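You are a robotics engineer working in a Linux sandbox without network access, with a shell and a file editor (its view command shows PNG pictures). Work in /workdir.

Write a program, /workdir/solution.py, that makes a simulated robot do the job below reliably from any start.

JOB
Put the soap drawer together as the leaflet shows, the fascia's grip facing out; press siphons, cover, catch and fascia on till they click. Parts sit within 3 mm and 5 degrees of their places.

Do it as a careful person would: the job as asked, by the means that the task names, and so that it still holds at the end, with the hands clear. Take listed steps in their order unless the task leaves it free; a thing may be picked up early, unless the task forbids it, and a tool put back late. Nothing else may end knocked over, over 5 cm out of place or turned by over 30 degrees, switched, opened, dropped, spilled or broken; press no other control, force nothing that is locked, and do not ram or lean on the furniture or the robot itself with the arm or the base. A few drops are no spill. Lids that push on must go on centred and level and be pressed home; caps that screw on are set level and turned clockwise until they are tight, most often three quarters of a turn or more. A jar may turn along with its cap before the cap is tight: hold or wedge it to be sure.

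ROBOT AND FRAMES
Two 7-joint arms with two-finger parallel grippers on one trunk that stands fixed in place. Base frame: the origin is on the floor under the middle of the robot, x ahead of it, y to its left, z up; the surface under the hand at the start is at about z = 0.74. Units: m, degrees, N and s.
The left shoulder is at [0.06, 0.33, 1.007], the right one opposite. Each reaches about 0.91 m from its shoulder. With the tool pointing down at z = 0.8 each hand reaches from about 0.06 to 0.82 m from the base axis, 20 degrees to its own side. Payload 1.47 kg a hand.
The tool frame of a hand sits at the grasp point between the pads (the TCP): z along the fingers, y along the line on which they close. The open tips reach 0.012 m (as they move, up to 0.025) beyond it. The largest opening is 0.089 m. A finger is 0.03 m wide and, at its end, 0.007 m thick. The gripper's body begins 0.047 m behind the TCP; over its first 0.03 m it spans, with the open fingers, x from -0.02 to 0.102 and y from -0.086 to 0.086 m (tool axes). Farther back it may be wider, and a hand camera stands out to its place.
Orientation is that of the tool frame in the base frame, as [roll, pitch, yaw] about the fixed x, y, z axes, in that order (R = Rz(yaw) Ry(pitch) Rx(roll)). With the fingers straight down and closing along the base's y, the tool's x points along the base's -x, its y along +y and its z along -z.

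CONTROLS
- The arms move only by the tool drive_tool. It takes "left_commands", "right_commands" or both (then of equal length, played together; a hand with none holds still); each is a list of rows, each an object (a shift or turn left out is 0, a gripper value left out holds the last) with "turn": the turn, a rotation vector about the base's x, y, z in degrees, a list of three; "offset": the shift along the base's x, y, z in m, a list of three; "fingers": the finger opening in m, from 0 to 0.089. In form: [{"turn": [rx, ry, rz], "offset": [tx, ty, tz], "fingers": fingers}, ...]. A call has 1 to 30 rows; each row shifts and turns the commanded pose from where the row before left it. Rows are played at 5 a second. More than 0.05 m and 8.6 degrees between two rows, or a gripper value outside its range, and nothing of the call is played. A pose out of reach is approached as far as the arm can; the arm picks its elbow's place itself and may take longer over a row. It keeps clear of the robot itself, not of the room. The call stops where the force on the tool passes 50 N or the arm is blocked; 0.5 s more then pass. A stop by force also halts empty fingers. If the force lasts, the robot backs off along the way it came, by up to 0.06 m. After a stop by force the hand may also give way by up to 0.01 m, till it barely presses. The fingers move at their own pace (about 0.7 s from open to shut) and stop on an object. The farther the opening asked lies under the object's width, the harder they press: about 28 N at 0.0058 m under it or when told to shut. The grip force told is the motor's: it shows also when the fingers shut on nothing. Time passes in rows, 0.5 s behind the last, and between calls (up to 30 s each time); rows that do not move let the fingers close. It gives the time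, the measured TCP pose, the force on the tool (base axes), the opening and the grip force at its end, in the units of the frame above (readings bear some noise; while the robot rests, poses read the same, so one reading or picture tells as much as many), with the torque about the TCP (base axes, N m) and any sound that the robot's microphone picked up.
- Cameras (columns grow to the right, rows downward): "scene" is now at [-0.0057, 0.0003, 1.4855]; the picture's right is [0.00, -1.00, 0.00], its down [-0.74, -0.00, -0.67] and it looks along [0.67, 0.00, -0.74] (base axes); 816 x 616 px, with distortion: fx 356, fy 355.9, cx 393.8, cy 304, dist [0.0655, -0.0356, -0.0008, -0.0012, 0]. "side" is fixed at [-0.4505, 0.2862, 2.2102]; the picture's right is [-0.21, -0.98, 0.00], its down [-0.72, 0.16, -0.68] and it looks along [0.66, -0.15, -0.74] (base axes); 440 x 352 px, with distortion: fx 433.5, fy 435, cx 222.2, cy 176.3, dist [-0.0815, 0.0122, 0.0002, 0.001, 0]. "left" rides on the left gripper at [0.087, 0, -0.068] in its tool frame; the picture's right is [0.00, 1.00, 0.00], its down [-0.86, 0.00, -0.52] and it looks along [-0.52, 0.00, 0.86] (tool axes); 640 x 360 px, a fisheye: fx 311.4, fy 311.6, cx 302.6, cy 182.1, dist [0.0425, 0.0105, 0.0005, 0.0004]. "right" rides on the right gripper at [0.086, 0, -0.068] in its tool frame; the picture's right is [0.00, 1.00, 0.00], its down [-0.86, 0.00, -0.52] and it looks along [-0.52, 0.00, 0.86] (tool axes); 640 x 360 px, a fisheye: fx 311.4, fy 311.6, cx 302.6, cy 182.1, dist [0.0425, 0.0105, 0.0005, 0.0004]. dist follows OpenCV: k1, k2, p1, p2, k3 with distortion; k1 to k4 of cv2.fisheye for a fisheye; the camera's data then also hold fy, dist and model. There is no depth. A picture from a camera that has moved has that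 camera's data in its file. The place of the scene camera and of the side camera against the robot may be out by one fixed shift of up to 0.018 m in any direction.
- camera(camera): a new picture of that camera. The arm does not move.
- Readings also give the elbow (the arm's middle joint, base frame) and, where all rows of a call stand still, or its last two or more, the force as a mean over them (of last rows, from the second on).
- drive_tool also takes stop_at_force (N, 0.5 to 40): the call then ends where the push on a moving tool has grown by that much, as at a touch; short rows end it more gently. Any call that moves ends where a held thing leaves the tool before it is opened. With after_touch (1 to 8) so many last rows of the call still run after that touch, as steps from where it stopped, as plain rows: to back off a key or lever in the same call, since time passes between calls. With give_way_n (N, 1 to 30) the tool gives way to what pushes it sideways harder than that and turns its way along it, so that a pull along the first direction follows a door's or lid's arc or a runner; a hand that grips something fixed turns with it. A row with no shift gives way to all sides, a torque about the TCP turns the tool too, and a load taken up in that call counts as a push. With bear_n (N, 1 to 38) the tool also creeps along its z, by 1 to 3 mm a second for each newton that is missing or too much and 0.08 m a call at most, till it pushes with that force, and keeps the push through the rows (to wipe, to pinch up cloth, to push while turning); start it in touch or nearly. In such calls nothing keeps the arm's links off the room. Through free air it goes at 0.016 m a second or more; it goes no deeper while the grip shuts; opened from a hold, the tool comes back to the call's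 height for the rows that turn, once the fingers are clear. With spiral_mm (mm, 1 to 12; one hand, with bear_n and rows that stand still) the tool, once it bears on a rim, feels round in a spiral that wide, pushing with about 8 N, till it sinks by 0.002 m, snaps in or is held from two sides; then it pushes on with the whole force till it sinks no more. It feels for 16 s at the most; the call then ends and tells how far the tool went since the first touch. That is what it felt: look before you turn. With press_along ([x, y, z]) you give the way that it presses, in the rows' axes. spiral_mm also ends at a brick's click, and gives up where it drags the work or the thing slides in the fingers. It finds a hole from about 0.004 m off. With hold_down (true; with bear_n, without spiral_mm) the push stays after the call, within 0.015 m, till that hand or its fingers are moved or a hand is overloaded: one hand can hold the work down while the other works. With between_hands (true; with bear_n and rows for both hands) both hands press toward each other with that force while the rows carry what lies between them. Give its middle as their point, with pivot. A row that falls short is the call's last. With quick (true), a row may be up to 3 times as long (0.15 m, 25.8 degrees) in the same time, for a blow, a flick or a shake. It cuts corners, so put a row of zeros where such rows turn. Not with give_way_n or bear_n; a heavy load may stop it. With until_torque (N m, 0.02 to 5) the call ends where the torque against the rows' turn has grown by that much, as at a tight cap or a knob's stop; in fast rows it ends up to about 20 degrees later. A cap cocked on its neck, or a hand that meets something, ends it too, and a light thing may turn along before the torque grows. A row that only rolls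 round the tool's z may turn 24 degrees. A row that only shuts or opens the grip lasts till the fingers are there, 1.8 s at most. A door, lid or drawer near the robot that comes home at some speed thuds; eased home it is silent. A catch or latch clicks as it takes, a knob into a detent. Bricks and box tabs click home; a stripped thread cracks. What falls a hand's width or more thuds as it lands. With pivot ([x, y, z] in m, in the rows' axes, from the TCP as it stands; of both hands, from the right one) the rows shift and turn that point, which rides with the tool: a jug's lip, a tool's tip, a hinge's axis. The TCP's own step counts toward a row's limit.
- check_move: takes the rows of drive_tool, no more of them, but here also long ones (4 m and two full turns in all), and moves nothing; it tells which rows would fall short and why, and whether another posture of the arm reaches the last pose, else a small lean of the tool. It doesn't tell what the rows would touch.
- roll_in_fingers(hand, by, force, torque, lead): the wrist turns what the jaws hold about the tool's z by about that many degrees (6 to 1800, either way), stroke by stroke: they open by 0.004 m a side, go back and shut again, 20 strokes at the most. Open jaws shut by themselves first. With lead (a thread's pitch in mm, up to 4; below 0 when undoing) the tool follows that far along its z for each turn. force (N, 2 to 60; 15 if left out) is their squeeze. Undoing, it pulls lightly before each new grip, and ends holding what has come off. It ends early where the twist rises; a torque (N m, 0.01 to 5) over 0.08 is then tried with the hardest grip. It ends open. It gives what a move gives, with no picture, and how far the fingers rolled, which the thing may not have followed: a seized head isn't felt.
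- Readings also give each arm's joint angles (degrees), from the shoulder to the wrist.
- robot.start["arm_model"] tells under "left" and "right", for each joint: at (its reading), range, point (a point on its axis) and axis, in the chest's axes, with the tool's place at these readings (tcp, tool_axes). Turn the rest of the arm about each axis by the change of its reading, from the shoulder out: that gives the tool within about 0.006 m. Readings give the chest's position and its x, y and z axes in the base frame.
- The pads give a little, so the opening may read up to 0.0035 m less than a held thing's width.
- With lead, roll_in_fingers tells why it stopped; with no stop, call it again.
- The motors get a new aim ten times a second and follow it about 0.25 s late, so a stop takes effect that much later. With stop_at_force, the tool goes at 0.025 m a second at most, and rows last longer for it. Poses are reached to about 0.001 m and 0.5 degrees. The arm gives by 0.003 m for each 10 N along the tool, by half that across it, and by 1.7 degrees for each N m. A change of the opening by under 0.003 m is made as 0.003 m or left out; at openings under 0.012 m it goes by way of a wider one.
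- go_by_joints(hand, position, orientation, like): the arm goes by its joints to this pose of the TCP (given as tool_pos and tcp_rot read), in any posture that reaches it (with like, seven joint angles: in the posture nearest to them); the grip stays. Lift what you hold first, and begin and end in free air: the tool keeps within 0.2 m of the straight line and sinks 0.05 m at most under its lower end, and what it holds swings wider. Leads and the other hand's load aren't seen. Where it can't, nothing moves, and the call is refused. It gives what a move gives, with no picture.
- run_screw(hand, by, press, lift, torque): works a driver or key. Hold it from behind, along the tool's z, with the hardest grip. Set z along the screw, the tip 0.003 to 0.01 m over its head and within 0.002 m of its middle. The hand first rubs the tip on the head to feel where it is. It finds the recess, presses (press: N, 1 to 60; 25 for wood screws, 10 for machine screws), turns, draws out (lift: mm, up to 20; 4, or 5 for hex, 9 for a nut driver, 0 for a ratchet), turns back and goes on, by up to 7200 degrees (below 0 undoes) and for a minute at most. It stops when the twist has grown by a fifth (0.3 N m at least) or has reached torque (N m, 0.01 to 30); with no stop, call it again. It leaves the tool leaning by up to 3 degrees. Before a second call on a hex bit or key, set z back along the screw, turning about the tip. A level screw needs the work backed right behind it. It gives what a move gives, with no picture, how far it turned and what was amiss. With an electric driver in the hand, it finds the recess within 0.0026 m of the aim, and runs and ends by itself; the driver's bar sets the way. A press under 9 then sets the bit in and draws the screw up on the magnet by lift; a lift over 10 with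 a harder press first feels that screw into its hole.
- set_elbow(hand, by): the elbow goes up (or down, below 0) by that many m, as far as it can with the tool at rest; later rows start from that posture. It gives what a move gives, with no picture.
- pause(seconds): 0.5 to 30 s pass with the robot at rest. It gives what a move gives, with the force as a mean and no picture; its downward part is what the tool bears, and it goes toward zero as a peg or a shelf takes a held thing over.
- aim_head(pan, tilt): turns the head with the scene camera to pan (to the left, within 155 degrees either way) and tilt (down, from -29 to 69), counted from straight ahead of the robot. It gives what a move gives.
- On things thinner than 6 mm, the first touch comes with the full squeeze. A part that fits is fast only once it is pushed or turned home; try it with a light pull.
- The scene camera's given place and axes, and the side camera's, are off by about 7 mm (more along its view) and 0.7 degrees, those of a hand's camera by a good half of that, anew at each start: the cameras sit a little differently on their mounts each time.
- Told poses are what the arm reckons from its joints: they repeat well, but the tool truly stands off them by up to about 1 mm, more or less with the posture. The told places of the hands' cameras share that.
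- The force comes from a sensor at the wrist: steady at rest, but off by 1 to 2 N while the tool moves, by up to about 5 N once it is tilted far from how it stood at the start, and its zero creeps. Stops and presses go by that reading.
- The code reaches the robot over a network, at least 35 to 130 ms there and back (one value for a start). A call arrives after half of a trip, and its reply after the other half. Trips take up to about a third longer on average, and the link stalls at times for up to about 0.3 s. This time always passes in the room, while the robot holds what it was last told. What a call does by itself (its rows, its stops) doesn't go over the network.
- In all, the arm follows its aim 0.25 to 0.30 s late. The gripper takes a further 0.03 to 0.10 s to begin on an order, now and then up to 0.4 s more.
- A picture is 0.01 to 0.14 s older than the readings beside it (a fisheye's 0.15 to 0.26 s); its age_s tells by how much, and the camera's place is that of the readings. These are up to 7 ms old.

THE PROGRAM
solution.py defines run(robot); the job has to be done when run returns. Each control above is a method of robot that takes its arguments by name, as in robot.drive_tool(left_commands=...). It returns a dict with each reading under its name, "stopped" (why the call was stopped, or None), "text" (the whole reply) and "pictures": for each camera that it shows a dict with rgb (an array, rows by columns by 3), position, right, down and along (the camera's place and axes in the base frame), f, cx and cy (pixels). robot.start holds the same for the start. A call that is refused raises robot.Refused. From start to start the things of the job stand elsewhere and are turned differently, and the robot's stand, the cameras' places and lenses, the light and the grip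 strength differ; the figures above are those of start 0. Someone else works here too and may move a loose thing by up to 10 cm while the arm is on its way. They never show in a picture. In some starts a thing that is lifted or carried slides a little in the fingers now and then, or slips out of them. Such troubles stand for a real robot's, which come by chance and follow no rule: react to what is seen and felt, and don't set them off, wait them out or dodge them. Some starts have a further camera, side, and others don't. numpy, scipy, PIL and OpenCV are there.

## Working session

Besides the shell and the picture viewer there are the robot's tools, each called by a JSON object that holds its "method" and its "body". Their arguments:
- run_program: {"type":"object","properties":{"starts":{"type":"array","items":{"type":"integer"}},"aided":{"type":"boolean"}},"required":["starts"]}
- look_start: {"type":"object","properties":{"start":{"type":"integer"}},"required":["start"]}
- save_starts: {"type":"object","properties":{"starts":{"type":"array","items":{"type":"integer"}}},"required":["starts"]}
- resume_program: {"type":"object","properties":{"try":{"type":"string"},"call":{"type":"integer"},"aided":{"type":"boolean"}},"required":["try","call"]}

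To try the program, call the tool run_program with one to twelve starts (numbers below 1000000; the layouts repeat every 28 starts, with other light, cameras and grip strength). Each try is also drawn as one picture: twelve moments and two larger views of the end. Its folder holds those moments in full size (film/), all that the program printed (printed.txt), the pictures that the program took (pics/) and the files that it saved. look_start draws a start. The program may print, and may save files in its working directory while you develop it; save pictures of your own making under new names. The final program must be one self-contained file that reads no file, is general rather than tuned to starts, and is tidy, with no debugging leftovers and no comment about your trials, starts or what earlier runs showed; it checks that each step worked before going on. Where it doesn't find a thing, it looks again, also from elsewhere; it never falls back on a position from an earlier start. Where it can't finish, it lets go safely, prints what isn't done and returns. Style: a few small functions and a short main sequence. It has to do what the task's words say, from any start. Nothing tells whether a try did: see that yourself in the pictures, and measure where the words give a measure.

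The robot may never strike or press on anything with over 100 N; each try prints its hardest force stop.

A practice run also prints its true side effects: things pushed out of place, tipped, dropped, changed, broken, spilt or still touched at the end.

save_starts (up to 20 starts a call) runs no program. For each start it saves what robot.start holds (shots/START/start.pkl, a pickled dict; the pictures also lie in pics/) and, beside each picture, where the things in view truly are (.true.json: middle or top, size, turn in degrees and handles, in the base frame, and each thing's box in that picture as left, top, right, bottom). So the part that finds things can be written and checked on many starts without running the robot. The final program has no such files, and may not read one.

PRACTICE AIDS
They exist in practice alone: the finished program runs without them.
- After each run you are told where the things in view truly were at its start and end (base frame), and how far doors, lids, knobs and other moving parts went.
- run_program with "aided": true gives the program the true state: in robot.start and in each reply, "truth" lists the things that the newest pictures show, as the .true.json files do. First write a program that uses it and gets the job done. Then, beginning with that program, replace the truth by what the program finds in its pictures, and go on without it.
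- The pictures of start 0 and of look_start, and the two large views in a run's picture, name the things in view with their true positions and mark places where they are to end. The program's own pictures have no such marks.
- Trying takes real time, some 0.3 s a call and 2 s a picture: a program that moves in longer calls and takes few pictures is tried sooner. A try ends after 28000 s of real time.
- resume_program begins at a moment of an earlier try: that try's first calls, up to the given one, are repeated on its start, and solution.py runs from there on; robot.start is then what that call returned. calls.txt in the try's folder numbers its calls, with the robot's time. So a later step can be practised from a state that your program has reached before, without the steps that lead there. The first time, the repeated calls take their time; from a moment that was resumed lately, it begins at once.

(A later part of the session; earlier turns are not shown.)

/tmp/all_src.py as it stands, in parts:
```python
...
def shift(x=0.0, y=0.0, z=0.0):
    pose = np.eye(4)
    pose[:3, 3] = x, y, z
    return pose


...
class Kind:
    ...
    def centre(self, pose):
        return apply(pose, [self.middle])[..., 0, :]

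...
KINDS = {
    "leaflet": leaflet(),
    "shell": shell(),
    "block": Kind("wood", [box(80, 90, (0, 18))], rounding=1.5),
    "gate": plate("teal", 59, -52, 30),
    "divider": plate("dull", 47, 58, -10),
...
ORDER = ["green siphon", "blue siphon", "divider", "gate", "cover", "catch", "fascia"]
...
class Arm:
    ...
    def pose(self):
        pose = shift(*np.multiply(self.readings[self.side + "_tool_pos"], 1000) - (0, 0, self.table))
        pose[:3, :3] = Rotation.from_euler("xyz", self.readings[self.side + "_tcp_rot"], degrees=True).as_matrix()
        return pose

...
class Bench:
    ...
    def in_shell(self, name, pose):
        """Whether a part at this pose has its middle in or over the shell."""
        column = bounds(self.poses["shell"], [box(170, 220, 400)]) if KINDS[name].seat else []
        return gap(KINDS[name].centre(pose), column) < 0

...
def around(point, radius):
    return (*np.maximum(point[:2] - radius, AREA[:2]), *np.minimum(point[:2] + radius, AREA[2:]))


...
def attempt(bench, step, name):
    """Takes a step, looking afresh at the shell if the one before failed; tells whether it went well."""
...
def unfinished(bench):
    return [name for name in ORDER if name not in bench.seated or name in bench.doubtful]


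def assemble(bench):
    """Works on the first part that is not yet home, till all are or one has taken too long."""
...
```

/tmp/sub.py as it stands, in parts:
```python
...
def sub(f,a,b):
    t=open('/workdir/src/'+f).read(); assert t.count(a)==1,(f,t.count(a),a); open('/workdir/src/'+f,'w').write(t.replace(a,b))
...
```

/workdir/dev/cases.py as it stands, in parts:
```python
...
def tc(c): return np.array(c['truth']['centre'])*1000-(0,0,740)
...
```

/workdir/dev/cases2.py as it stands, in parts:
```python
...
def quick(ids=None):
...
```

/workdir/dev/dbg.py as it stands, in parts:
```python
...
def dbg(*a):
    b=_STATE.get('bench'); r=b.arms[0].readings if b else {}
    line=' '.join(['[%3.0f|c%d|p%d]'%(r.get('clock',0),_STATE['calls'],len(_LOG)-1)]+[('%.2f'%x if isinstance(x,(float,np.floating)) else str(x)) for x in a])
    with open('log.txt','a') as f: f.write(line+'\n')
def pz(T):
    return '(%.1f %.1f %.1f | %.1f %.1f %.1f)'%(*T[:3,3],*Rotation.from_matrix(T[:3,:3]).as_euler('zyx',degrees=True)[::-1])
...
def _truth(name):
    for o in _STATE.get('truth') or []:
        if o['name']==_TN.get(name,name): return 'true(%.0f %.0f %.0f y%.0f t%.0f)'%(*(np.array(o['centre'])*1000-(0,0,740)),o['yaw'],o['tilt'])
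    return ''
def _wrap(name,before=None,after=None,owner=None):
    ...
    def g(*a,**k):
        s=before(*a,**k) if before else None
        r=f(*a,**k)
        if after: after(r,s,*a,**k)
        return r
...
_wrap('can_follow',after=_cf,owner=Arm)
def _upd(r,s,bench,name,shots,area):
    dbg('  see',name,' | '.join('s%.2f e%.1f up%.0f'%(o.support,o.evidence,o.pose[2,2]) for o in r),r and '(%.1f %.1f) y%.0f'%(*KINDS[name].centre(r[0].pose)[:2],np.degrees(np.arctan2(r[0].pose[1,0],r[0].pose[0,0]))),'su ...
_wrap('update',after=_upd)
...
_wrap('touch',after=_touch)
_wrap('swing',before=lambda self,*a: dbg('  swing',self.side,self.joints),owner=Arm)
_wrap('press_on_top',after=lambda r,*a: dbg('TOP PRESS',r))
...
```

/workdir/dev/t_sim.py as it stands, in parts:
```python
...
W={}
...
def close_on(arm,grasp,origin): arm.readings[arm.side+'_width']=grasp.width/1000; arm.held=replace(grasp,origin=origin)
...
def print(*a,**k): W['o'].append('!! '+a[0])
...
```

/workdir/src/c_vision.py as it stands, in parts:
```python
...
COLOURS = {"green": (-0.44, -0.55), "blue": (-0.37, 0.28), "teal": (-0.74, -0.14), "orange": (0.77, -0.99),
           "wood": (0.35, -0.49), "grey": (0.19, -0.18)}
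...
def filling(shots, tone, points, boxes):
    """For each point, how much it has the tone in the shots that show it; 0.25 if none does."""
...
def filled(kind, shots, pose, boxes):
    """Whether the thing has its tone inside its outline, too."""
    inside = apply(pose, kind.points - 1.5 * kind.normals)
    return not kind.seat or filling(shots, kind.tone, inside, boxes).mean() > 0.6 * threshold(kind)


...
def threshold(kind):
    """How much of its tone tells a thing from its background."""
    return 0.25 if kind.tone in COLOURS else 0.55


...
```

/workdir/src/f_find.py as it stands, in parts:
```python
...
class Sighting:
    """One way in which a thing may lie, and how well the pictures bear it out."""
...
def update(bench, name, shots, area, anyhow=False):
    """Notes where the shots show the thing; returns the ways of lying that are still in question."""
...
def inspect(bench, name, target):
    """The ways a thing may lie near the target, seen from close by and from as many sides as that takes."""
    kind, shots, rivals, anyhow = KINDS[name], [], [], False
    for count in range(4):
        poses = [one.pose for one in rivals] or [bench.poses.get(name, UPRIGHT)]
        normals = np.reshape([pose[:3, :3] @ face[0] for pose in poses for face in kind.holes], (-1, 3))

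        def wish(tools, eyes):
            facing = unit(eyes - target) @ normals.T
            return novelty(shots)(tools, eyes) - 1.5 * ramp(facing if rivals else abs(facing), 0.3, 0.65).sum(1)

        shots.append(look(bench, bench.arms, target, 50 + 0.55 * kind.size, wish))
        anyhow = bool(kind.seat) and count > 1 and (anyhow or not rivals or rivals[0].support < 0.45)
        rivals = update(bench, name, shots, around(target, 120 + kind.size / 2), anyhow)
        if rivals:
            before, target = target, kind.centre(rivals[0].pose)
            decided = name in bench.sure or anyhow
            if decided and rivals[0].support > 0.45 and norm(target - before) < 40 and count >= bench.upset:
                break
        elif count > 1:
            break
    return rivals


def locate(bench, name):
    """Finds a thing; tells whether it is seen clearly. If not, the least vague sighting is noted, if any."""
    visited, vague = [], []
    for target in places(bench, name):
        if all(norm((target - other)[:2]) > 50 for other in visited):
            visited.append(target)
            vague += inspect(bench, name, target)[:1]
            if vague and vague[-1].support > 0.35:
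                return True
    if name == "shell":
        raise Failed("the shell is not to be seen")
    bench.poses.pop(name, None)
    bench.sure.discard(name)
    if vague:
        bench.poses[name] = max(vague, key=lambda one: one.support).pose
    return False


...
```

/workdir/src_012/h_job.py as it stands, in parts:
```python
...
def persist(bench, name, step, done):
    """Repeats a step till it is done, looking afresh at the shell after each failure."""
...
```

```bash
cd /workdir/dev; cat off.py; echo -----; cat t_sim.py; echo -----; cat cases2.py; echo -----; cat t_tumble.py; echo ----; cat p_data.py; cat /tmp/sub.py
```

```text
"""offline harness"""
import glob,pickle,sys,time,json
_src=''.join(open(f).read() for f in sorted(glob.glob('/workdir/src/[a-z]_*.py')))
open('/tmp/all_src.py','w').write(_src)
exec(compile(_src,'/tmp/all_src.py','exec'))
np.set_printoptions(precision=2,suppress=True,linewidth=170)
def pz(T):
    return '(%.1f %.1f %.1f | %.1f %.1f %.1f)'%(*T[:3,3],*Rotation.from_matrix(T[:3,:3]).as_euler('xyz',degrees=True))
class FakeRobot:
    class Refused(Exception): pass
    def __init__(s,start): s.start=start
def start_of(n): return pickle.load(open(f'/workdir/shots/{n%28}/start.pkl','rb'))
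def truth_of(n):
    t={}
    for f in glob.glob(f'/workdir/shots/{n%28}/pics/*.true.json'):
        j=json.load(open(f))
        for o in (j if isinstance(j,list) else j.get('things',j)): t[o['name']]=o
    return t
TN={'shell':'soap drawer shell','gate':'liquid gate','divider':'prewash divider','blue siphon':'blue siphon','green siphon':'green siphon','cover':'softener cover','catch':'release catch','fascia':'drawer fascia','block':'slotted block'}
def load(run):
    run=run if '/' in run else '/workdir/runs/'+run
    L=pickle.load(open(run+'/log.pkl','rb'))
    n=int(run.split('start')[-1])
    rb=FakeRobot(start_of(n)); shots=[]; col={}
    for v in L:
        a=Arm(rb,v['cam'],v['state'])
        if 'mount' in v: a.mount=v['mount']; a.table=v['table']
        s=Shot(a,v['pic']); s.tag=v.get('tag'); s.log=v
        if v.get('colour') is not None: a.table_colour=v['colour']
        else: a.table_colour=col.setdefault(v['cam'],table_colour(s))
        shots.append(s)
    return shots
def start_shots(n):
    st=start_of(n); rb=FakeRobot(st); out=[]
    for side in('left','right'):
        a=Arm(rb,side,st); s=Shot(a,st['pictures'][side]); a.table_colour=table_colour(s); out.append(s)
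    return out
def mont(ims,cols,out='/tmp/a.png',sc=1):
    ims=[i if i.ndim==3 else np.dstack([i]*3) for i in ims]
    ims=[cv2.resize(i,None,fx=sc,fy=sc,interpolation=cv2.INTER_CUBIC) if sc!=1 else i for i in ims]
    h=max(i.shape[0] for i in ims); w=max(i.shape[1] for i in ims)
    rows=-(-len(ims)//cols)
    M=np.zeros((h*rows,w*cols,3),np.uint8)
    for k,i in enumerate(ims):
        M[k//cols*h:k//cols*h+i.shape[0],k%cols*w:k%cols*w+i.shape[1]]=np.clip(i,0,255)
    cv2.imwrite(out,M[...,::-1])
def draw(shot,items,sc=1,crop=None,boxes=()):
    im=cv2.resize(shot.rgb,None,fx=sc,fy=sc,interpolation=cv2.INTER_CUBIC); px=[]
    for kind,pose in items:
        m=measure(shot,kind,pose,boxes,3)
        if m is None: continue
        for p,c in zip(m[1],m[4]):
            cv2.circle(im,tuple(np.int32(np.round(((p+0.5)*sc-0.5)*16))),12,(255,255*float(c),0),-1,cv2.LINE_8,4)
        px.append(m[1])
    if crop and px:
        c=(np.vstack(px).min(0)+np.vstack(px).max(0))/2*sc
        x,y=np.clip(c-np.array(crop)/2,0,np.array(im.shape[1::-1])-crop).astype(int)
        im=im[y:y+crop[1],x:x+crop[0]]
    return im
def rectified(shot,area,cell,z=0):
    x,y=np.meshgrid(np.arange(area[0],area[2],cell),np.arange(area[1],area[3],cell))
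    p=shot.project(np.stack([x.ravel(),y.ravel(),0*x.ravel()+z],1)).reshape(*x.shape,2).astype(np.float32)
    return cv2.remap(shot.rgb,p[...,0],p[...,1],cv2.INTER_LINEAR)
def true_pose(name,truth):
    o=[o for o in truth or [] if o['name']==TN.get(name)]
    if not o: return None
    o=o[0]; k=KINDS[name]; x,y,z=np.array(o['centre'])*1000-(0,0,740); yaw=o['yaw']
    if name=='shell': return shift(x,y)@turn(z=yaw)@shift(0,12,0)
    if name=='block': return shift(x,y)@turn(z=yaw+90)
    if name in PLATES: return shift(x,y,4)@turn(z=yaw) if o['tilt']<5 and abs(z-38)<2 else None
    if o['tilt']<3 and abs(z-k.middle[2])<2: return k.resting(UPRIGHT,x,y,yaw)
    if abs(o['tilt']-88)<4 and z<14: return k.resting(k.rests[0],x,y,yaw+90*('siphon' in name))
-----
"""kinematic dry run of the whole job with perfect perception"""
exec(open('/workdir/dev/t_plan.py').read().replace('from off import *',"exec(open('/workdir/dev/off.py').read())").split("if __name__")[0])
W={}
def setpose(arm,p):
    r=arm.readings; r[arm.side+'_tool_pos']=(p[:3,3]+(0,0,arm.table))/1000
    r[arm.side+'_tcp_rot']=Rotation.from_matrix(p[:3,:3]).as_euler('xyz',degrees=True)
    j,s=arm.postures(p[None])
    r[arm.side+'_joint angles']=j[0]
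def _move(self,*poses,pace=30,opening=None,**k):
    if opening is not None: self.readings[self.side+'_width']=opening/1000
    setpose(self,poses[-1])
def _play(self,rows,**k):
    p=self.pose
    for r in rows:
        p=shift(*(p[:3,3]+1000*np.array(r.get('offset',[0,0,0]))))@turn(*r.get('turn',[0,0,0]))@shift(*-p[:3,3])@p
        if 'fingers' in r: self.readings[self.side+'_width']=r['fingers']
    setpose(self,p)
Arm.move=_move; Arm.play=_play; Arm.can_follow=lambda s,p:True; Arm.swing=lambda s,p,j:(setpose(s,p),W['o'].append('swing'))
class _S:
    def __init__(s,a): s.tool=a.pose
Arm.snap=lambda s:_S(s); Arm.call=lambda s,*a,**k:None
def update(bench,name,shots,area):
    bench.sure.add(name); return [Sighting(bench.poses[name],1,1,1)]
def refine(kind,shots,pose,*a): return pose,1
def seen_hold(arm,shot): return arm.held.hold
def close_on(arm,grasp,origin): arm.readings[arm.side+'_width']=grasp.width/1000; arm.held=replace(grasp,origin=origin)
def touch(arm,goal,force,pace=1):
    setpose(arm,lifted(goal,3 if force==3 else 5 if force==5 else 10 if force==4 else 0)); return force in (3,4,5)
def press(arm,f): arm.heard='snap'*bool(f); return True
def sits(b,n): return True
def _w(name,f):
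    g=globals()[name]
    def h(*a): W['o'].append(f(*a)); return g(*a)
    globals()[name]=h
_w('carry_out',lambda b,m:'MOVE %s %s'%(m.grasp.name,show(m)))
_w('insert',lambda b,m:'ins %s %s'%(m.grasp.name,show(m)))
_w('hand_over',lambda b,u,d:'hand %s / %s'%(show(u),show(d)))
_w('drag',lambda b,n,a,t,p:'DRAG %s %s'%(n,p[-1][:2,3].round()))
_print=print
def print(*a,**k): W['o'].append('!! '+a[0])
def bench_of(n,jig=None):
    b=Bench(FakeRobot(start_of(n))); b.poses=true_poses(n); W['o']=[]
    if jig is not None:
        rng=np.random.default_rng(jig*100+n)
        for name in rng.permutation(['shell',*ORDER])[:4]:
            if name in PLATES: continue
            for _ in range(30):
                a=rng.uniform(0,7); d=rng.uniform(20,100); c=KINDS[name].centre(b.poses[name])
                p=shift(*c+(d*np.cos(a),d*np.sin(a),0))@turn(z=rng.uniform(-30,30))@shift(*-c)@b.poses[name]
                q=KINDS[name].centre(p)
                if gap(apply(p,skin(KINDS[name].solids,15)),b.boxes(name)+(bounds(b.poses['shell'],KINDS['shell'].solids) if name!='shell' else [])).min()>15 and 320<q[0]<940 and abs(q[1])<520: b.poses[name]=p; break
    return b
def dry(n,jig=None):
    b=bench_of(n,jig); t=time.time()
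    try:
        persist(b,'shell',bring_near,lambda:True)
        for name in ORDER: persist(b,name,advance,lambda: name in b.seated.keys()-b.doubtful)
    except Failed as e: W['o'].append('!!!! STOP %s at %s'%(e,KINDS[name].centre(b.poses[name]).round() if name in b.poses else ''))
    return W['o'],time.time()-t
if __name__=='__main__' and len(sys.argv)>1:
    import re,itertools
    for item in eval(sys.argv[1]):
        n,jig=item if isinstance(item,tuple) else (item,None)
        o,t=dry(n,jig)
        if len(sys.argv)>2: o=[x for x in o if '!!' in x or 'DRAG' in x or 'swing' in x]
        o=[k+(' x%d'%c if (c:=len(list(g)))>1 else '') for k,g in itertools.groupby(o)]
        _print(item,'%.0fs'%t,*o[:int(sys.argv[3]) if len(sys.argv)>3 else 99],*o[-1:] if len(sys.argv)>3 and len(o)>int(sys.argv[3]) else [],sep='\n  ' if len(sys.argv)<3 else ' | ',flush=True)
-----
exec(open('/workdir/dev/cases.py').read())
def quick(ids=None):
    for c in pickle.load(open('/tmp/cases.pkl','rb')):
        if ids and c['id'] not in ids and c['name'][:4] not in ids: continue
        rb=FakeRobot(start_of(int(c['id'].split('.')[0]))); c['shots']=[]
        for v in c['logs']:
            a=Arm(rb,v['cam'],v['state']); a.mount=v['mount']; a.table=v['table']; a.table_colour=v['colour']; c['shots'].append(Shot(a,v['pic']))
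        b=c['bench']=Bench(rb); b.poses=dict(c['logs'][0]['poses']); b.seated=dict(c['logs'][0]['seated'])
        yield c
-----
exec(open('/workdir/dev/cases2.py').read()); exec(open('/workdir/dev/tumble2.py').read())
for c in quick(sys.argv[1].split(',')):
    k,b,shots=KINDS[c['name']],c['bench'],c['shots']; t=time.time()
    area=around(c['target'],90+k.size/2); boxes=b.boxes(c['name'],margin=0.5)
    G=tumbled_guesses(k,shots,area,boxes); t1=time.time()-t
    tl=lambda p:np.degrees(np.arccos(p[2,2]))
    out=['g '+' '.join('%.0f:d%.0f,t%.0f'%(1000*s,norm(k.centre(g)-tc(c)),tl(g)) for g,s in zip(G[:2],SC))]
    R=[refine(k,shots,refine(k,shots,g,boxes,(6,6,6,12,12,12))[0],boxes,(3,3,3,6,6,6)) for g in G]; R1=[refine(k,shots,g,boxes,(4,4,4,10,10,10)) for g in G]; p1,s1=max(R1,key=lambda r:r[1])
    i=int(np.argmax([r[1] for r in R])); p,s=R[i]
    out.append('| #0 s%.2f d%.0f t%.0f | #%d s%.2f d%.0f t%.0f'%(R[0][1],norm(k.centre(R[0][0])-tc(c)),tl(R[0][0]),i,s,norm(k.centre(p)-tc(c)),tl(p)))
    print('%-6s %-7s'%(c['id'],c['name'][:7]),'z%.0f'%tc(c)[2],'t%3.0f'%c['truth']['tilt'],*out,'| one s%.2f d%.0f t%.0f'%(s1,norm(k.centre(p1)-tc(c)),tl(p1)),'%.0fs %.0fs'%(t1,time.time()-t),flush=True)
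----


def views(bench, name, target, n=3):
    shots = []
    for _ in range(n):
        wish = lambda tools, eyes: novelty(shots)(tools, eyes) + 3 * ramp(unit(eyes - target)[:, 2], 0.95, 0.7)
        shots.append(look(bench, bench.arms, target, 70 + 0.55 * KINDS[name].size, wish))
        _LOG[-1]['case'] = (name, target)
    dbg('CASE', name, target, _truth(name), _truth('shell'))


def ready(bench, name):
    for _ in range(5):
        locate(bench, name)
        if move := plan_insert(bench, name, bench.poses[name]):
            return move
        advance(bench, name)
    raise Failed('never ready')


def drop(bench, name, rng, where):
    move = ready(bench, name)
    arm, origin = move.arm, bench.poses[name]
    pick(bench, arm, move.grasp)
    shell = bench.poses['shell']
    if where == 'seat':
        pose = shift(*rng.normal(0, 3, 2), RIM + 15 - move.target[2, 3]) @ move.target
    else:
        base = move.target if where == 'shell' else origin
        xy = apply(shell, [(rng.uniform(-75, 75), rng.uniform(-100, 100), 0)])[0][:2] if where == 'shell' else origin[:2, 3] + rng.uniform(-50, 50, 2)
        pose = shift(*xy, 88) @ turn(z=rng.uniform(-20, 20)) @ shift(*-base[:3, 3]) @ base
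    tool = pose @ inv(arm.held.hold)
    step = shift(*unit(rng.normal(size=2)) * 30 * (where != 'seat'))
    travel(bench, arm, inv(step) @ tool)
    rows = rows_between(arm.pose, step @ tool, 20)
    rows[0] = {**rows[0], 'fingers': min(88, arm.opening + 20) / 1000}
    arm.held = None
    arm.play(rows + [{'offset': [0, 0, 0]}] * 2)
    back_off(arm)
    dbg('DROPPED', name, where, pose[:3, 3])
    views(bench, name, np.append(pose[:2, 3], 25))


def tip(bench, outer):
    locate(bench, 'shell')
    if outer:
        bench.seated['cover'] = shift(*KINDS['cover'].seat)
    plan = plan_tipping(bench)
    bench.seated.pop('cover', None)
    if not plan:
        raise Failed('no tipping plan')
    dbg('TIP', plan[0].side, inv(plan[1].hold)[:3, 3], pz(plan[2][-1]))
    tip_out(bench, *plan)
    place = apply(plan[2][0] @ plan[1].hold, [-tilts(plan[1])[0][:3, 3] * (1, 1, 0)])[0] * (1, 1, 0)
    views(bench, 'cover', place, 2)
    dbg('TIPPED', *[n + _truth(n) for n in ORDER[:6]])
    search(bench, 'fascia')
    dbg('AFTER', *[n + _truth(n) for n in ORDER[:6]])


def sides(bench):
    for _ in range(4):
        if 'fascia' in bench.poses and bench.poses['fascia'][2, 2] > 0.9:
            break
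        advance(bench, 'fascia')
    pose = bench.poses['fascia']
    target = KINDS['fascia'].centre(pose)
    for side in (1, -1):
        look(bench, bench.arms, target, 150, lambda tools, eyes: -5 * side * (unit(eyes - target) @ pose[:3, 1]))
        _LOG[-1]['case'] = ('side', target)


def run(robot):
    bench = Bench(robot)
    get_bearings(bench)
    persist(bench, "shell", bring_near, lambda: True)
    rng = np.random.default_rng(int(abs(bench.poses['shell'][0, 3]) * 1000))
    seat = lambda name: persist(bench, name, advance, lambda: name in bench.seated.keys() - bench.doubtful)
    over = lambda: rng.choice(['shell', 'seat'], p=(0.7, 0.3))
    steps = [('green siphon', lambda n: seat(n) if rng.random() < 0.4 else drop(bench, n, rng, over())),
             ('blue siphon', lambda n: seat(n) if rng.random() < 0.25 else drop(bench, n, rng, over())),
             ('divider', lambda n: drop(bench, n, rng, rng.choice(['block', 'shell']))),
             ('gate', lambda n: drop(bench, n, rng, rng.choice(['block', 'shell']))),
             ('shell', lambda n: tip(bench, False)),
             ('catch', lambda n: drop(bench, n, rng, over())),
             ('cover', lambda n: drop(bench, n, rng, over())),
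             ('shell', lambda n: tip(bench, True)),
             ('fascia', lambda n: sides(bench)),
             ('fascia', lambda n: drop(bench, n, rng, rng.choice(['block', 'block', 'shell'])))]
    for name, step in steps:
        try:
            step(name)
        except Failed:
            try:
                recover(bench, name)
            except Failed:
                pass
    print('done')
import re
def sub(f,a,b):
    t=open('/workdir/src/'+f).read(); assert t.count(a)==1,(f,t.count(a),a); open('/workdir/src/'+f,'w').write(t.replace(a,b))
def fn(f,name,new):
    """replace a top-level function"""
    t=open('/workdir/src/'+f).read()
    m=re.search(r'^def %s\(.*?(?=^\n\n\S|\Z)'%name,t,re.S|re.M); assert m,(f,name)
    new=new.strip('\n')
    rest=t[m.end():]
    open('/workdir/src/'+f,'w').write(t[:m.start()]+new+'\n'+rest if new else t[:m.start()]+rest.lstrip('\n'))
```

```bash
cd /workdir/dev; cat cases.py; echo ----; cat t_plan.py; diff <(cat ../src_012/f_find.py | sed -n 1,140p) /dev/null | sed 's/^< //' | sed -n 1,140p
```

```text
exec(open('/workdir/dev/off.py').read())
def cases(pattern='013_*'):
    out=[]
    for d in sorted(glob.glob('/workdir/runs/'+pattern)):
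        S=load(d); i=0
        while i<len(S):
            c=S[i].log.get('case')
            if not c: i+=1; continue
            j=i
            while j<len(S) and S[j].log.get('case') and S[j].log['case'][0]==c[0] and np.allclose(S[j].log['case'][1],c[1]): j+=1
            shots=S[i:j]; name='fascia' if c[0]=='side' else c[0]
            tr=[o for s in shots for o in (s.log['truth'] or []) if o['name']==TN.get(name,name)]
            b=Bench(FakeRobot(start_of(int(d.split('start')[1])))); b.poses=dict(shots[0].log['poses']); b.seated=dict(shots[0].log['seated'])
            out.append(dict(id='%s.%d'%(d.split('start')[1],i),tag=c[0],name=name,target=c[1],shots=shots,truth=tr[-1] if tr else None,bench=b)); i=j
    return out
def tc(c): return np.array(c['truth']['centre'])*1000-(0,0,740)
def crop(s,p,w=210,h=160):
    x,y=np.clip(s.project(np.array([p]))[0]-(w/2,h/2),0,(640-w,360-h)).astype(int)
    return s.rgb[y:y+h,x:x+w].copy()
----
from off import *
def true_poses(n):
    T=truth_of(n); P={}
    for name,tn in TN.items():
        k=KINDS[name]
        if name=='block': continue
        o=T[tn]; x,y=np.array(o['centre'][:2])*1000; yaw=o['yaw']
        if name=='shell': P[name]=shift(x,y)@turn(z=yaw)@shift(0,12,0)
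        elif name in PLATES: P[name]=shift(x,y,4)@turn(z=yaw)
        elif 'siphon' in name: P[name]=k.resting(ON_FRONT,x,y,yaw+90)
        else: P[name]=k.resting(k.rests[0],x,y,yaw)
    P['block']=shift(*(P['gate'][:3,3]+P['divider'][:3,3])/2-(0,0,4))@turn(z=T['liquid gate']['yaw'])
    P['leaflet']={10:shift(790,-130)@turn(z=-103),12:shift(780,-130)@turn(z=-90),24:shift(772,-177)@turn(z=-85),16:shift(794,-266)@turn(z=-92),17:shift(849,-89)@turn(z=-97),0:shift(862,-58)@turn(z=-94),5:shift(827,-72)@turn(z=-99),11:shift(812,-159)@turn(z=-92),3:shift(822,-12)@turn(z=-90),9:shift(847,34)@turn(z=-91)}.get(n,shift(860,-30)@turn(z=-90))
    return P
def lean(T): return np.degrees(np.arccos(min(1,-T[2,2])))
def show(m): return '%s c%.1f lean %.0f>%.0f w%.0f g%.1f at(%.0f,%.0f)'%(m.arm.side[0],m.cost,lean(m.grasp.tool),lean(m.target@inv(m.grasp.hold)),m.grasp.width,m.grasp.cost,*m.target[:2,3])
def sim(n):
    b=Bench(FakeRobot(start_of(n))); b.poses=true_poses(n); t=time.time(); out=[]
    m=plan_shell(b)
    if m: out.append('SHELL '+show(m)+' %.1f>%.1f'%(awkwardness(b,b.poses['shell'][None])[0],awkwardness(b,m.target[None])[0])); b.poses['shell']=m.target
    else: out.append('shell stays %.1f'%awkwardness(b,b.poses['shell'][None])[0])
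    for name in ORDER:
        o=name+':'
        for k in range(5):
            m=plan_insert(b,name,b.poses[name])
            if m and m.cost>=5 and (m2:=plan_transfer(b,name,UPRIGHT)) and m2.cost<m.cost: o+=' RESTAND(%.1f) '%m.cost+show(m2); b.poses[name]=m2.target; continue
            if m:
                o+=' INS '+show(m); b.seated[name]=inv(b.poses['shell'])@m.target; del b.poses[name]; break
            if name=='fascia' and b.poses[name][2,2]<0.5:
                h=plan_handover(b,name)
                if h: o+=' HAND '+show(h[0])+' / '+show(h[1]); b.poses[name]=h[1].target; continue
            elif (m:=plan_transfer(b,name,UPRIGHT)): o+=' STAND '+show(m); b.poses[name]=m.target; continue
            if (m:=plan_transfer(b,name,KINDS[name].rests[0])): o+=' FETCH '+show(m); b.poses[name]=m.target; continue
            if (d:=plan_drag(b,name)): o+=' DRAG %s %.0f %s %s'%(d[0].side[0],lean(d[1]),d[2][0][:2,3].round(),d[2][1][:2,3].round()); b.poses[name]=d[2][-1]@b.poses[name]; continue
            o+=' !!!STUCK'; break
        else: o+=' !!!LOOP'
        out.append(o)
    return out,time.time()-t
if __name__=='__main__':
    for n in eval(sys.argv[1]):
        o,t=sim(n)
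        if len(sys.argv)>2: o=[x for x in o if any(k in x for k in('SHELL','shell','FETCH','DRAG','!!!','HAND')) or __import__('re').search(r'c([3-9]|\d\d)\.',x)]
        print(n,'%.0fs'%t,*o,sep='\n  ',flush=True)
1,140d0


# ---------------------------------------------------------------- finding things

@dataclass
class Sighting:
    """One way in which a thing may lie, and how well the pictures bear it out."""
    pose: np.ndarray
    support: float
    evidence: float
    score: float


def around(point, radius):
    return (*np.maximum(point[:2] - radius, AREA[:2]), *np.minimum(point[:2] + radius, AREA[2:]))


def recognise(bench, name, shots, area):
    """The distinct ways in which the thing may lie in the area, the likeliest first."""
    kind, known = KINDS[name], bench.poses.get(name)
    boxes = bench.boxes(name, margin=1)
    rough = leaflet_guesses(shots, area) if name == "leaflet" else guesses(kind, shots, area, boxes)
    if name in PLATES and "block" in bench.poses:
        rough += [bench.poses["block"] @ quarter @ slot for quarter in (UPRIGHT, turn(z=90)) for slot in SLOTS]
    found = []
    for guess in rough if known is None else [known, *rough]:
        pose, support = refine(kind, shots, guess, boxes, (15, 15, 0, 0, 0, 6) if name == "leaflet" else ON_TABLE)
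        evidence = hole_evidence(kind, shots, pose, boxes)
        trusted = name in bench.sure and kind.alike(pose, known) or name in PLATES and pose[2, 2] > 0.9
        found.append(Sighting(pose, support, evidence, support + 0.5 * evidence + 0.3 * trusted))
    least = max([0.2, *(one.support - 0.2 for one in found)])
    found = sorted((one for one in found if one.support > least), key=lambda one: -one.score)
    return [one for i, one in enumerate(found) if not any(kind.alike(one.pose, better.pose) for better in found[:i])]


def update(bench, name, shots, area):
    """Notes where the shots show the thing; returns the ways of lying that are still in question."""
    if name in PLATES and "block" in bench.poses:
        update(bench, "block", shots, around(bench.poses["block"][:3, 3], 170))
    found = recognise(bench, name, shots, area)
    found = [one for one in found if one.score > found[0].score - 0.18]
    if found:
        bench.poses[name] = found[0].pose
        (bench.sure.add if len(found) == 1 or not KINDS[name].holes else bench.sure.discard)(name)
    return found


def look(bench, arms, target, distance, wish):
    """A picture of the target from the easiest place; wish(tools, eyes) adds to the cost of places."""
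    boxes, choices = bench.boxes(margin=15), []
    for arm in arms:
        ahead = np.degrees(np.arctan2(*(target - arm.shoulder)[1::-1]))
        options = np.array(list(product((0, 20, 40, 55), range(0, 360, 30), (0, 60, 140))))
        tools = np.array([shift(*target) @ turn(z=ahead) @ turn(y=-lean) @ turn(z=heading) @ DOWN
                          @ shift(z=-distance - more) for lean, heading, more in options])
        eyes = apply(tools, [CAMERA])[:, 0]
        costs = ease(bench, arm, tools, OPEN, boxes) + wish(tools, eyes) + options[:, 0] / 100 + options[:, 2] / 100
        costs += 2 * ramp(unit(eyes - target)[:, 2], 0.6, 0.3) + 3 * ramp(room(tools, hand_balls(OPEN), []), 40, 20)
        costs += 5 * hidden(eyes, target + 25 * unit(eyes - target), [b for b in bench.boxes() if gap(target, [b]) > 8])
        choices.append((costs.min(), arm, tools[costs.argmin()]))
    cost, arm, tool = min(choices, key=lambda choice: choice[0])
    if not np.isfinite(cost):
        raise Failed("there is no place to look from")
    park(bench, bench.other(arm))
    travel(bench, arm, tool, OPEN)
    return arm.snap()


def novelty(shots):
    """A wish for places unlike those of these shots."""
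    return lambda tools, _: sum(2 * ramp(apart(tools, shot.tool)[1], 100, 0) for shot in shots)


def survey(bench, heading=90):
    """Pictures of the whole table from high up."""
    shots = []
    for arm, side in zip(bench.arms, (1, -1)):
        park(bench, bench.other(arm))
        for y in (100, 340):
            travel(bench, arm, shift(570, side * y, 320) @ turn(z=side * heading) @ turn(y=15) @ DOWN, OPEN)
            shots.append(arm.snap())
    return shots


def take_stock(bench, shots, names):
    for name in names:
        bench.poses.pop(name, None)
        bench.sure.discard(name)
    for name in names:
        update(bench, name, shots, AREA)
        bench.sure.discard(name)


def loose(bench):
    return [name for name in KINDS if name not in (*bench.seated, "leaflet", "shell")]


def search(bench, name):
    """Looks all over the table again for a thing that is not where it was."""
    for heading in (90, -90, 150):
        shots = survey(bench, heading)
        update(bench, "shell", shots, AREA)
        take_stock(bench, shots, loose(bench))
        if name in bench.poses:
            return
    raise Failed(f"the {name} is not to be seen")


def locate(bench, name):
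    """Looks at a thing from close by, from more sides if it is not plain which way round it lies."""
    kind, shots, rivals = KINDS[name], [], []
    for _ in range(4):
        if name not in bench.poses:
            search(bench, name)
            shots = []
        target = kind.centre(bench.poses[name])
        normals = [-pose[:3, 2] for pose in [one.pose for one in rivals if not one.evidence] or [bench.poses[name]]]

        def wish(tools, eyes):
            facing = (unit(eyes - target) @ np.transpose(normals)) * bool(kind.holes)
            return novelty(shots)(tools, eyes) - 1.5 * ramp(facing if rivals else abs(facing), 0.3, 0.65).sum(1)

        shots.append(look(bench, bench.arms, target, 50 + 0.55 * kind.size, wish))
        rivals = update(bench, name, shots, around(target, 120 + kind.size / 2))
        if rivals and name in bench.sure and rivals[0].support > 0.4 and norm(kind.centre(rivals[0].pose) - target) < 40:
            return
        if not rivals and len(shots) > 1 and name != "shell":
            del bench.poses[name]
    if not rivals:
        raise Failed(f"the {name} is not to be seen")


def sits(bench, name):
    """Whether a picture along the shell's compartments shows the part in its seat."""
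    kind, shots = KINDS[name], []
    for _ in range(2):
        shell = bench.poses["shell"]
        target = kind.centre(shell @ bench.seated[name])
```

```bash
cd /workdir/dev; cat > /tmp/e1.py <<'EOF'
exec(open('/tmp/sub.py').read())
sub('c_vision.py','return not kind.seat or filling(shots, kind.tone, inside, boxes).mean() > 0.6 * threshold(kind)',
 'return not kind.seat or np.percentile(filling(shots, kind.tone, inside, boxes), 75) > 0.14 + 0.16 * (kind.tone not in COLOURS)')
sub('f_find.py','''    support: float
    score: float
''','''    support: float      # the share of its edges that is found
    score: float        # that, and what else speaks for it

    @property
    def clarity(self):
        return min(self.score, self.support + 0.15)
''')
sub('f_find.py','(anyhow or not rivals or rivals[0].support < 0.45)','(anyhow or not rivals or rivals[0].clarity < 0.45)')
sub('f_find.py','if decided and rivals[0].support > 0.45 and','if decided and rivals[0].clarity > 0.45 and')
sub('f_find.py','if vague and vague[-1].support > 0.35:','if vague and vague[-1].clarity > 0.3:')
sub('f_find.py','max(vague, key=lambda one: one.support).pose','max(vague, key=lambda one: one.clarity).pose')
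t=open('/workdir/dev/dbg.py').read()
t=t.replace("def _upd(r,s,bench,name,shots,area):","def _upd(r,s,bench,name,shots,area,anyhow=False):")
t=t.replace("dbg('  see',name,' | '.join('s%.2f e%.1f up%.0f'%(o.support,o.evidence,o.pose[2,2]) for o in r),r and '(%.1f %.1f) y%.0f'%(*KINDS[name].centre(r[0].pose)[:2],",
 "dbg('  see'+' ANY'*anyhow,name,' | '.join('s%.2f/%.2f t%.0f'%(o.support,o.score,np.degrees(np.arccos(np.clip(o.pose[2,2],-1,1)))) for o in r[:4]),r and '(%.1f %.1f %.0f) y%.0f'%(*KINDS[name].centre(r[0].pose),")
t=t.replace("_wrap('swing'","_wrap('tip_out',before=lambda b,arm,g,way: dbg('TIP',arm.side,pz(g.tool),pz(way[0]),pz(way[-1])))\n_wrap('locate',after=lambda r,s,b,n: r or dbg('LOCATE failed',n,n in b.poses,_truth(n)))\n_wrap('survey',before=lambda b,h=90: dbg('SURVEY',h))\n_wrap('swing'")
open('/workdir/dev/dbg.py','w').write(t)
t=open('/workdir/dev/t_sim.py').read()
t=t.replace('''def update(bench,name,shots,area):
    bench.sure.add(name); return [Sighting(bench.poses[name],1,1,1)]''','''def update(bench,name,shots,area,anyhow=False):
    bench.sure.add(name); return [Sighting(bench.poses[name],1,1)]
def recognise(bench,name,shots,area,anyhow=False): return [Sighting(bench.poses[name],1,1)]''')
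t=t.replace("def close_on(arm,grasp,origin): arm.readings[arm.side+'_width']=grasp.width/1000; arm.held=replace(grasp,origin=origin)","def close_on(bench,arm,grasp,origin): arm.readings[arm.side+'_width']=grasp.width/1000; arm.held=replace(grasp,origin=origin); bench.carrier=(arm,grasp)")
t=t.replace('''        persist(b,'shell',bring_near,lambda:True)
        for name in ORDER: persist(b,name,advance,lambda: name in b.seated.keys()-b.doubtful)
    except Failed as e: W['o'].append('!!!! STOP %s at %s'%(e,KINDS[name].centre(b.poses[name]).round() if name in b.poses else ''))''','''        any(attempt(b,bring_near,'shell') for _ in range(3))
        assemble(b)
    except Failed as e: name=unfinished(b)[0]; W['o'].append('!!!! STOP %s at %s'%(e,KINDS[name].centre(b.poses[name]).round() if name in b.poses else ''))''')
t=t.replace("W={}\n","W={}\nPATIENCE=100\n")
open('/workdir/dev/t_sim.py','w').write(t)
EOF
python3 /tmp/e1.py; cd /workdir; bash dev/build.sh; cd dev; (timeout 560 python3 - "[14,15,16,17,18,19,20]" q 4 < t_sim.py > /tmp/s1.txt 2>&1 & timeout 560 python3 - "[21,22,23,24,25,26,27]" q 4 < t_sim.py > /tmp/s2.txt 2>&1; wait); cat /tmp/s1.txt /tmp/s2.txt
```

```text
1872 solution.py
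14 | 72s
15 | 79s | DRAG fascia [-168.  -23.]
16 | 73s | DRAG fascia [-128.   20.]
17 | 81s | DRAG fascia [-169.   18.]
18 | 79s
19 | 80s
20 | 76s
21 | 54s | DRAG fascia [-168.  201.]
22 | 55s
23 | 56s
24 | 78s | DRAG fascia [-89.  14.] | DRAG fascia [-138.  223.]
25 | 78s | DRAG fascia [-168.   27.]
26 | 87s
27 | 80s | DRAG fascia [-170.   -1.]
```

```bash
cd /workdir/dev; cat > t_tumble.py <<'EOF'
exec(open('/workdir/dev/cases2.py').read())
tl=lambda p:np.degrees(np.arccos(np.clip(p[2,2],-1,1)))
for c in quick(sys.argv[1].split(',') if len(sys.argv)>1 else None):
    if not c['truth']: continue
    k,b,shots,name=KINDS[c['name']],c['bench'],c['shots'],c['name']; t=time.time()
    b.poses.pop(name,None)
    area=around(c['target'],120+k.size/2); out=[]
    for anyhow in (False,True):
        R=recognise(b,name,shots,area,anyhow)
        out.append('s%.2f c%.2f d%3.0f t%3.0f n%d'%(R[0].support,R[0].clarity,norm(k.centre(R[0].pose)-tc(c)),tl(R[0].pose),sum(o.score>R[0].score-0.18 for o in R)) if R else '-'*24)
        if R and R[0].clarity>0.45: break
    print('%-6s %-7s'%(c['id'],name[:7]),'IN ' if b.in_shell(name,shift(*tc(c)-k.middle)) else '   ','z%3.0f'%tc(c)[2],'t%3.0f'%c['truth']['tilt'],' | '.join(out),'%.0fs'%(time.time()-t),flush=True)
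EOF
ls -la /tmp/cases.pkl; nohup python3 - < t_tumble.py > /tmp/tumble.txt 2>&1 &
sleep 45; cat /tmp/tumble.txt
```

```text
-rw-r--r-- 1 agent agent 125030722 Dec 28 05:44 /tmp/cases.pkl
59.26  divider     z  3 t 88 ------------------------ | s0.59 c0.53 d  3 t 90 n1 21s
59.31  gate    IN  z  7 t 88 s0.21 c0.21 d 11 t 90 n1 | s0.55 c0.49 d  1 t 93 n1 19s
```

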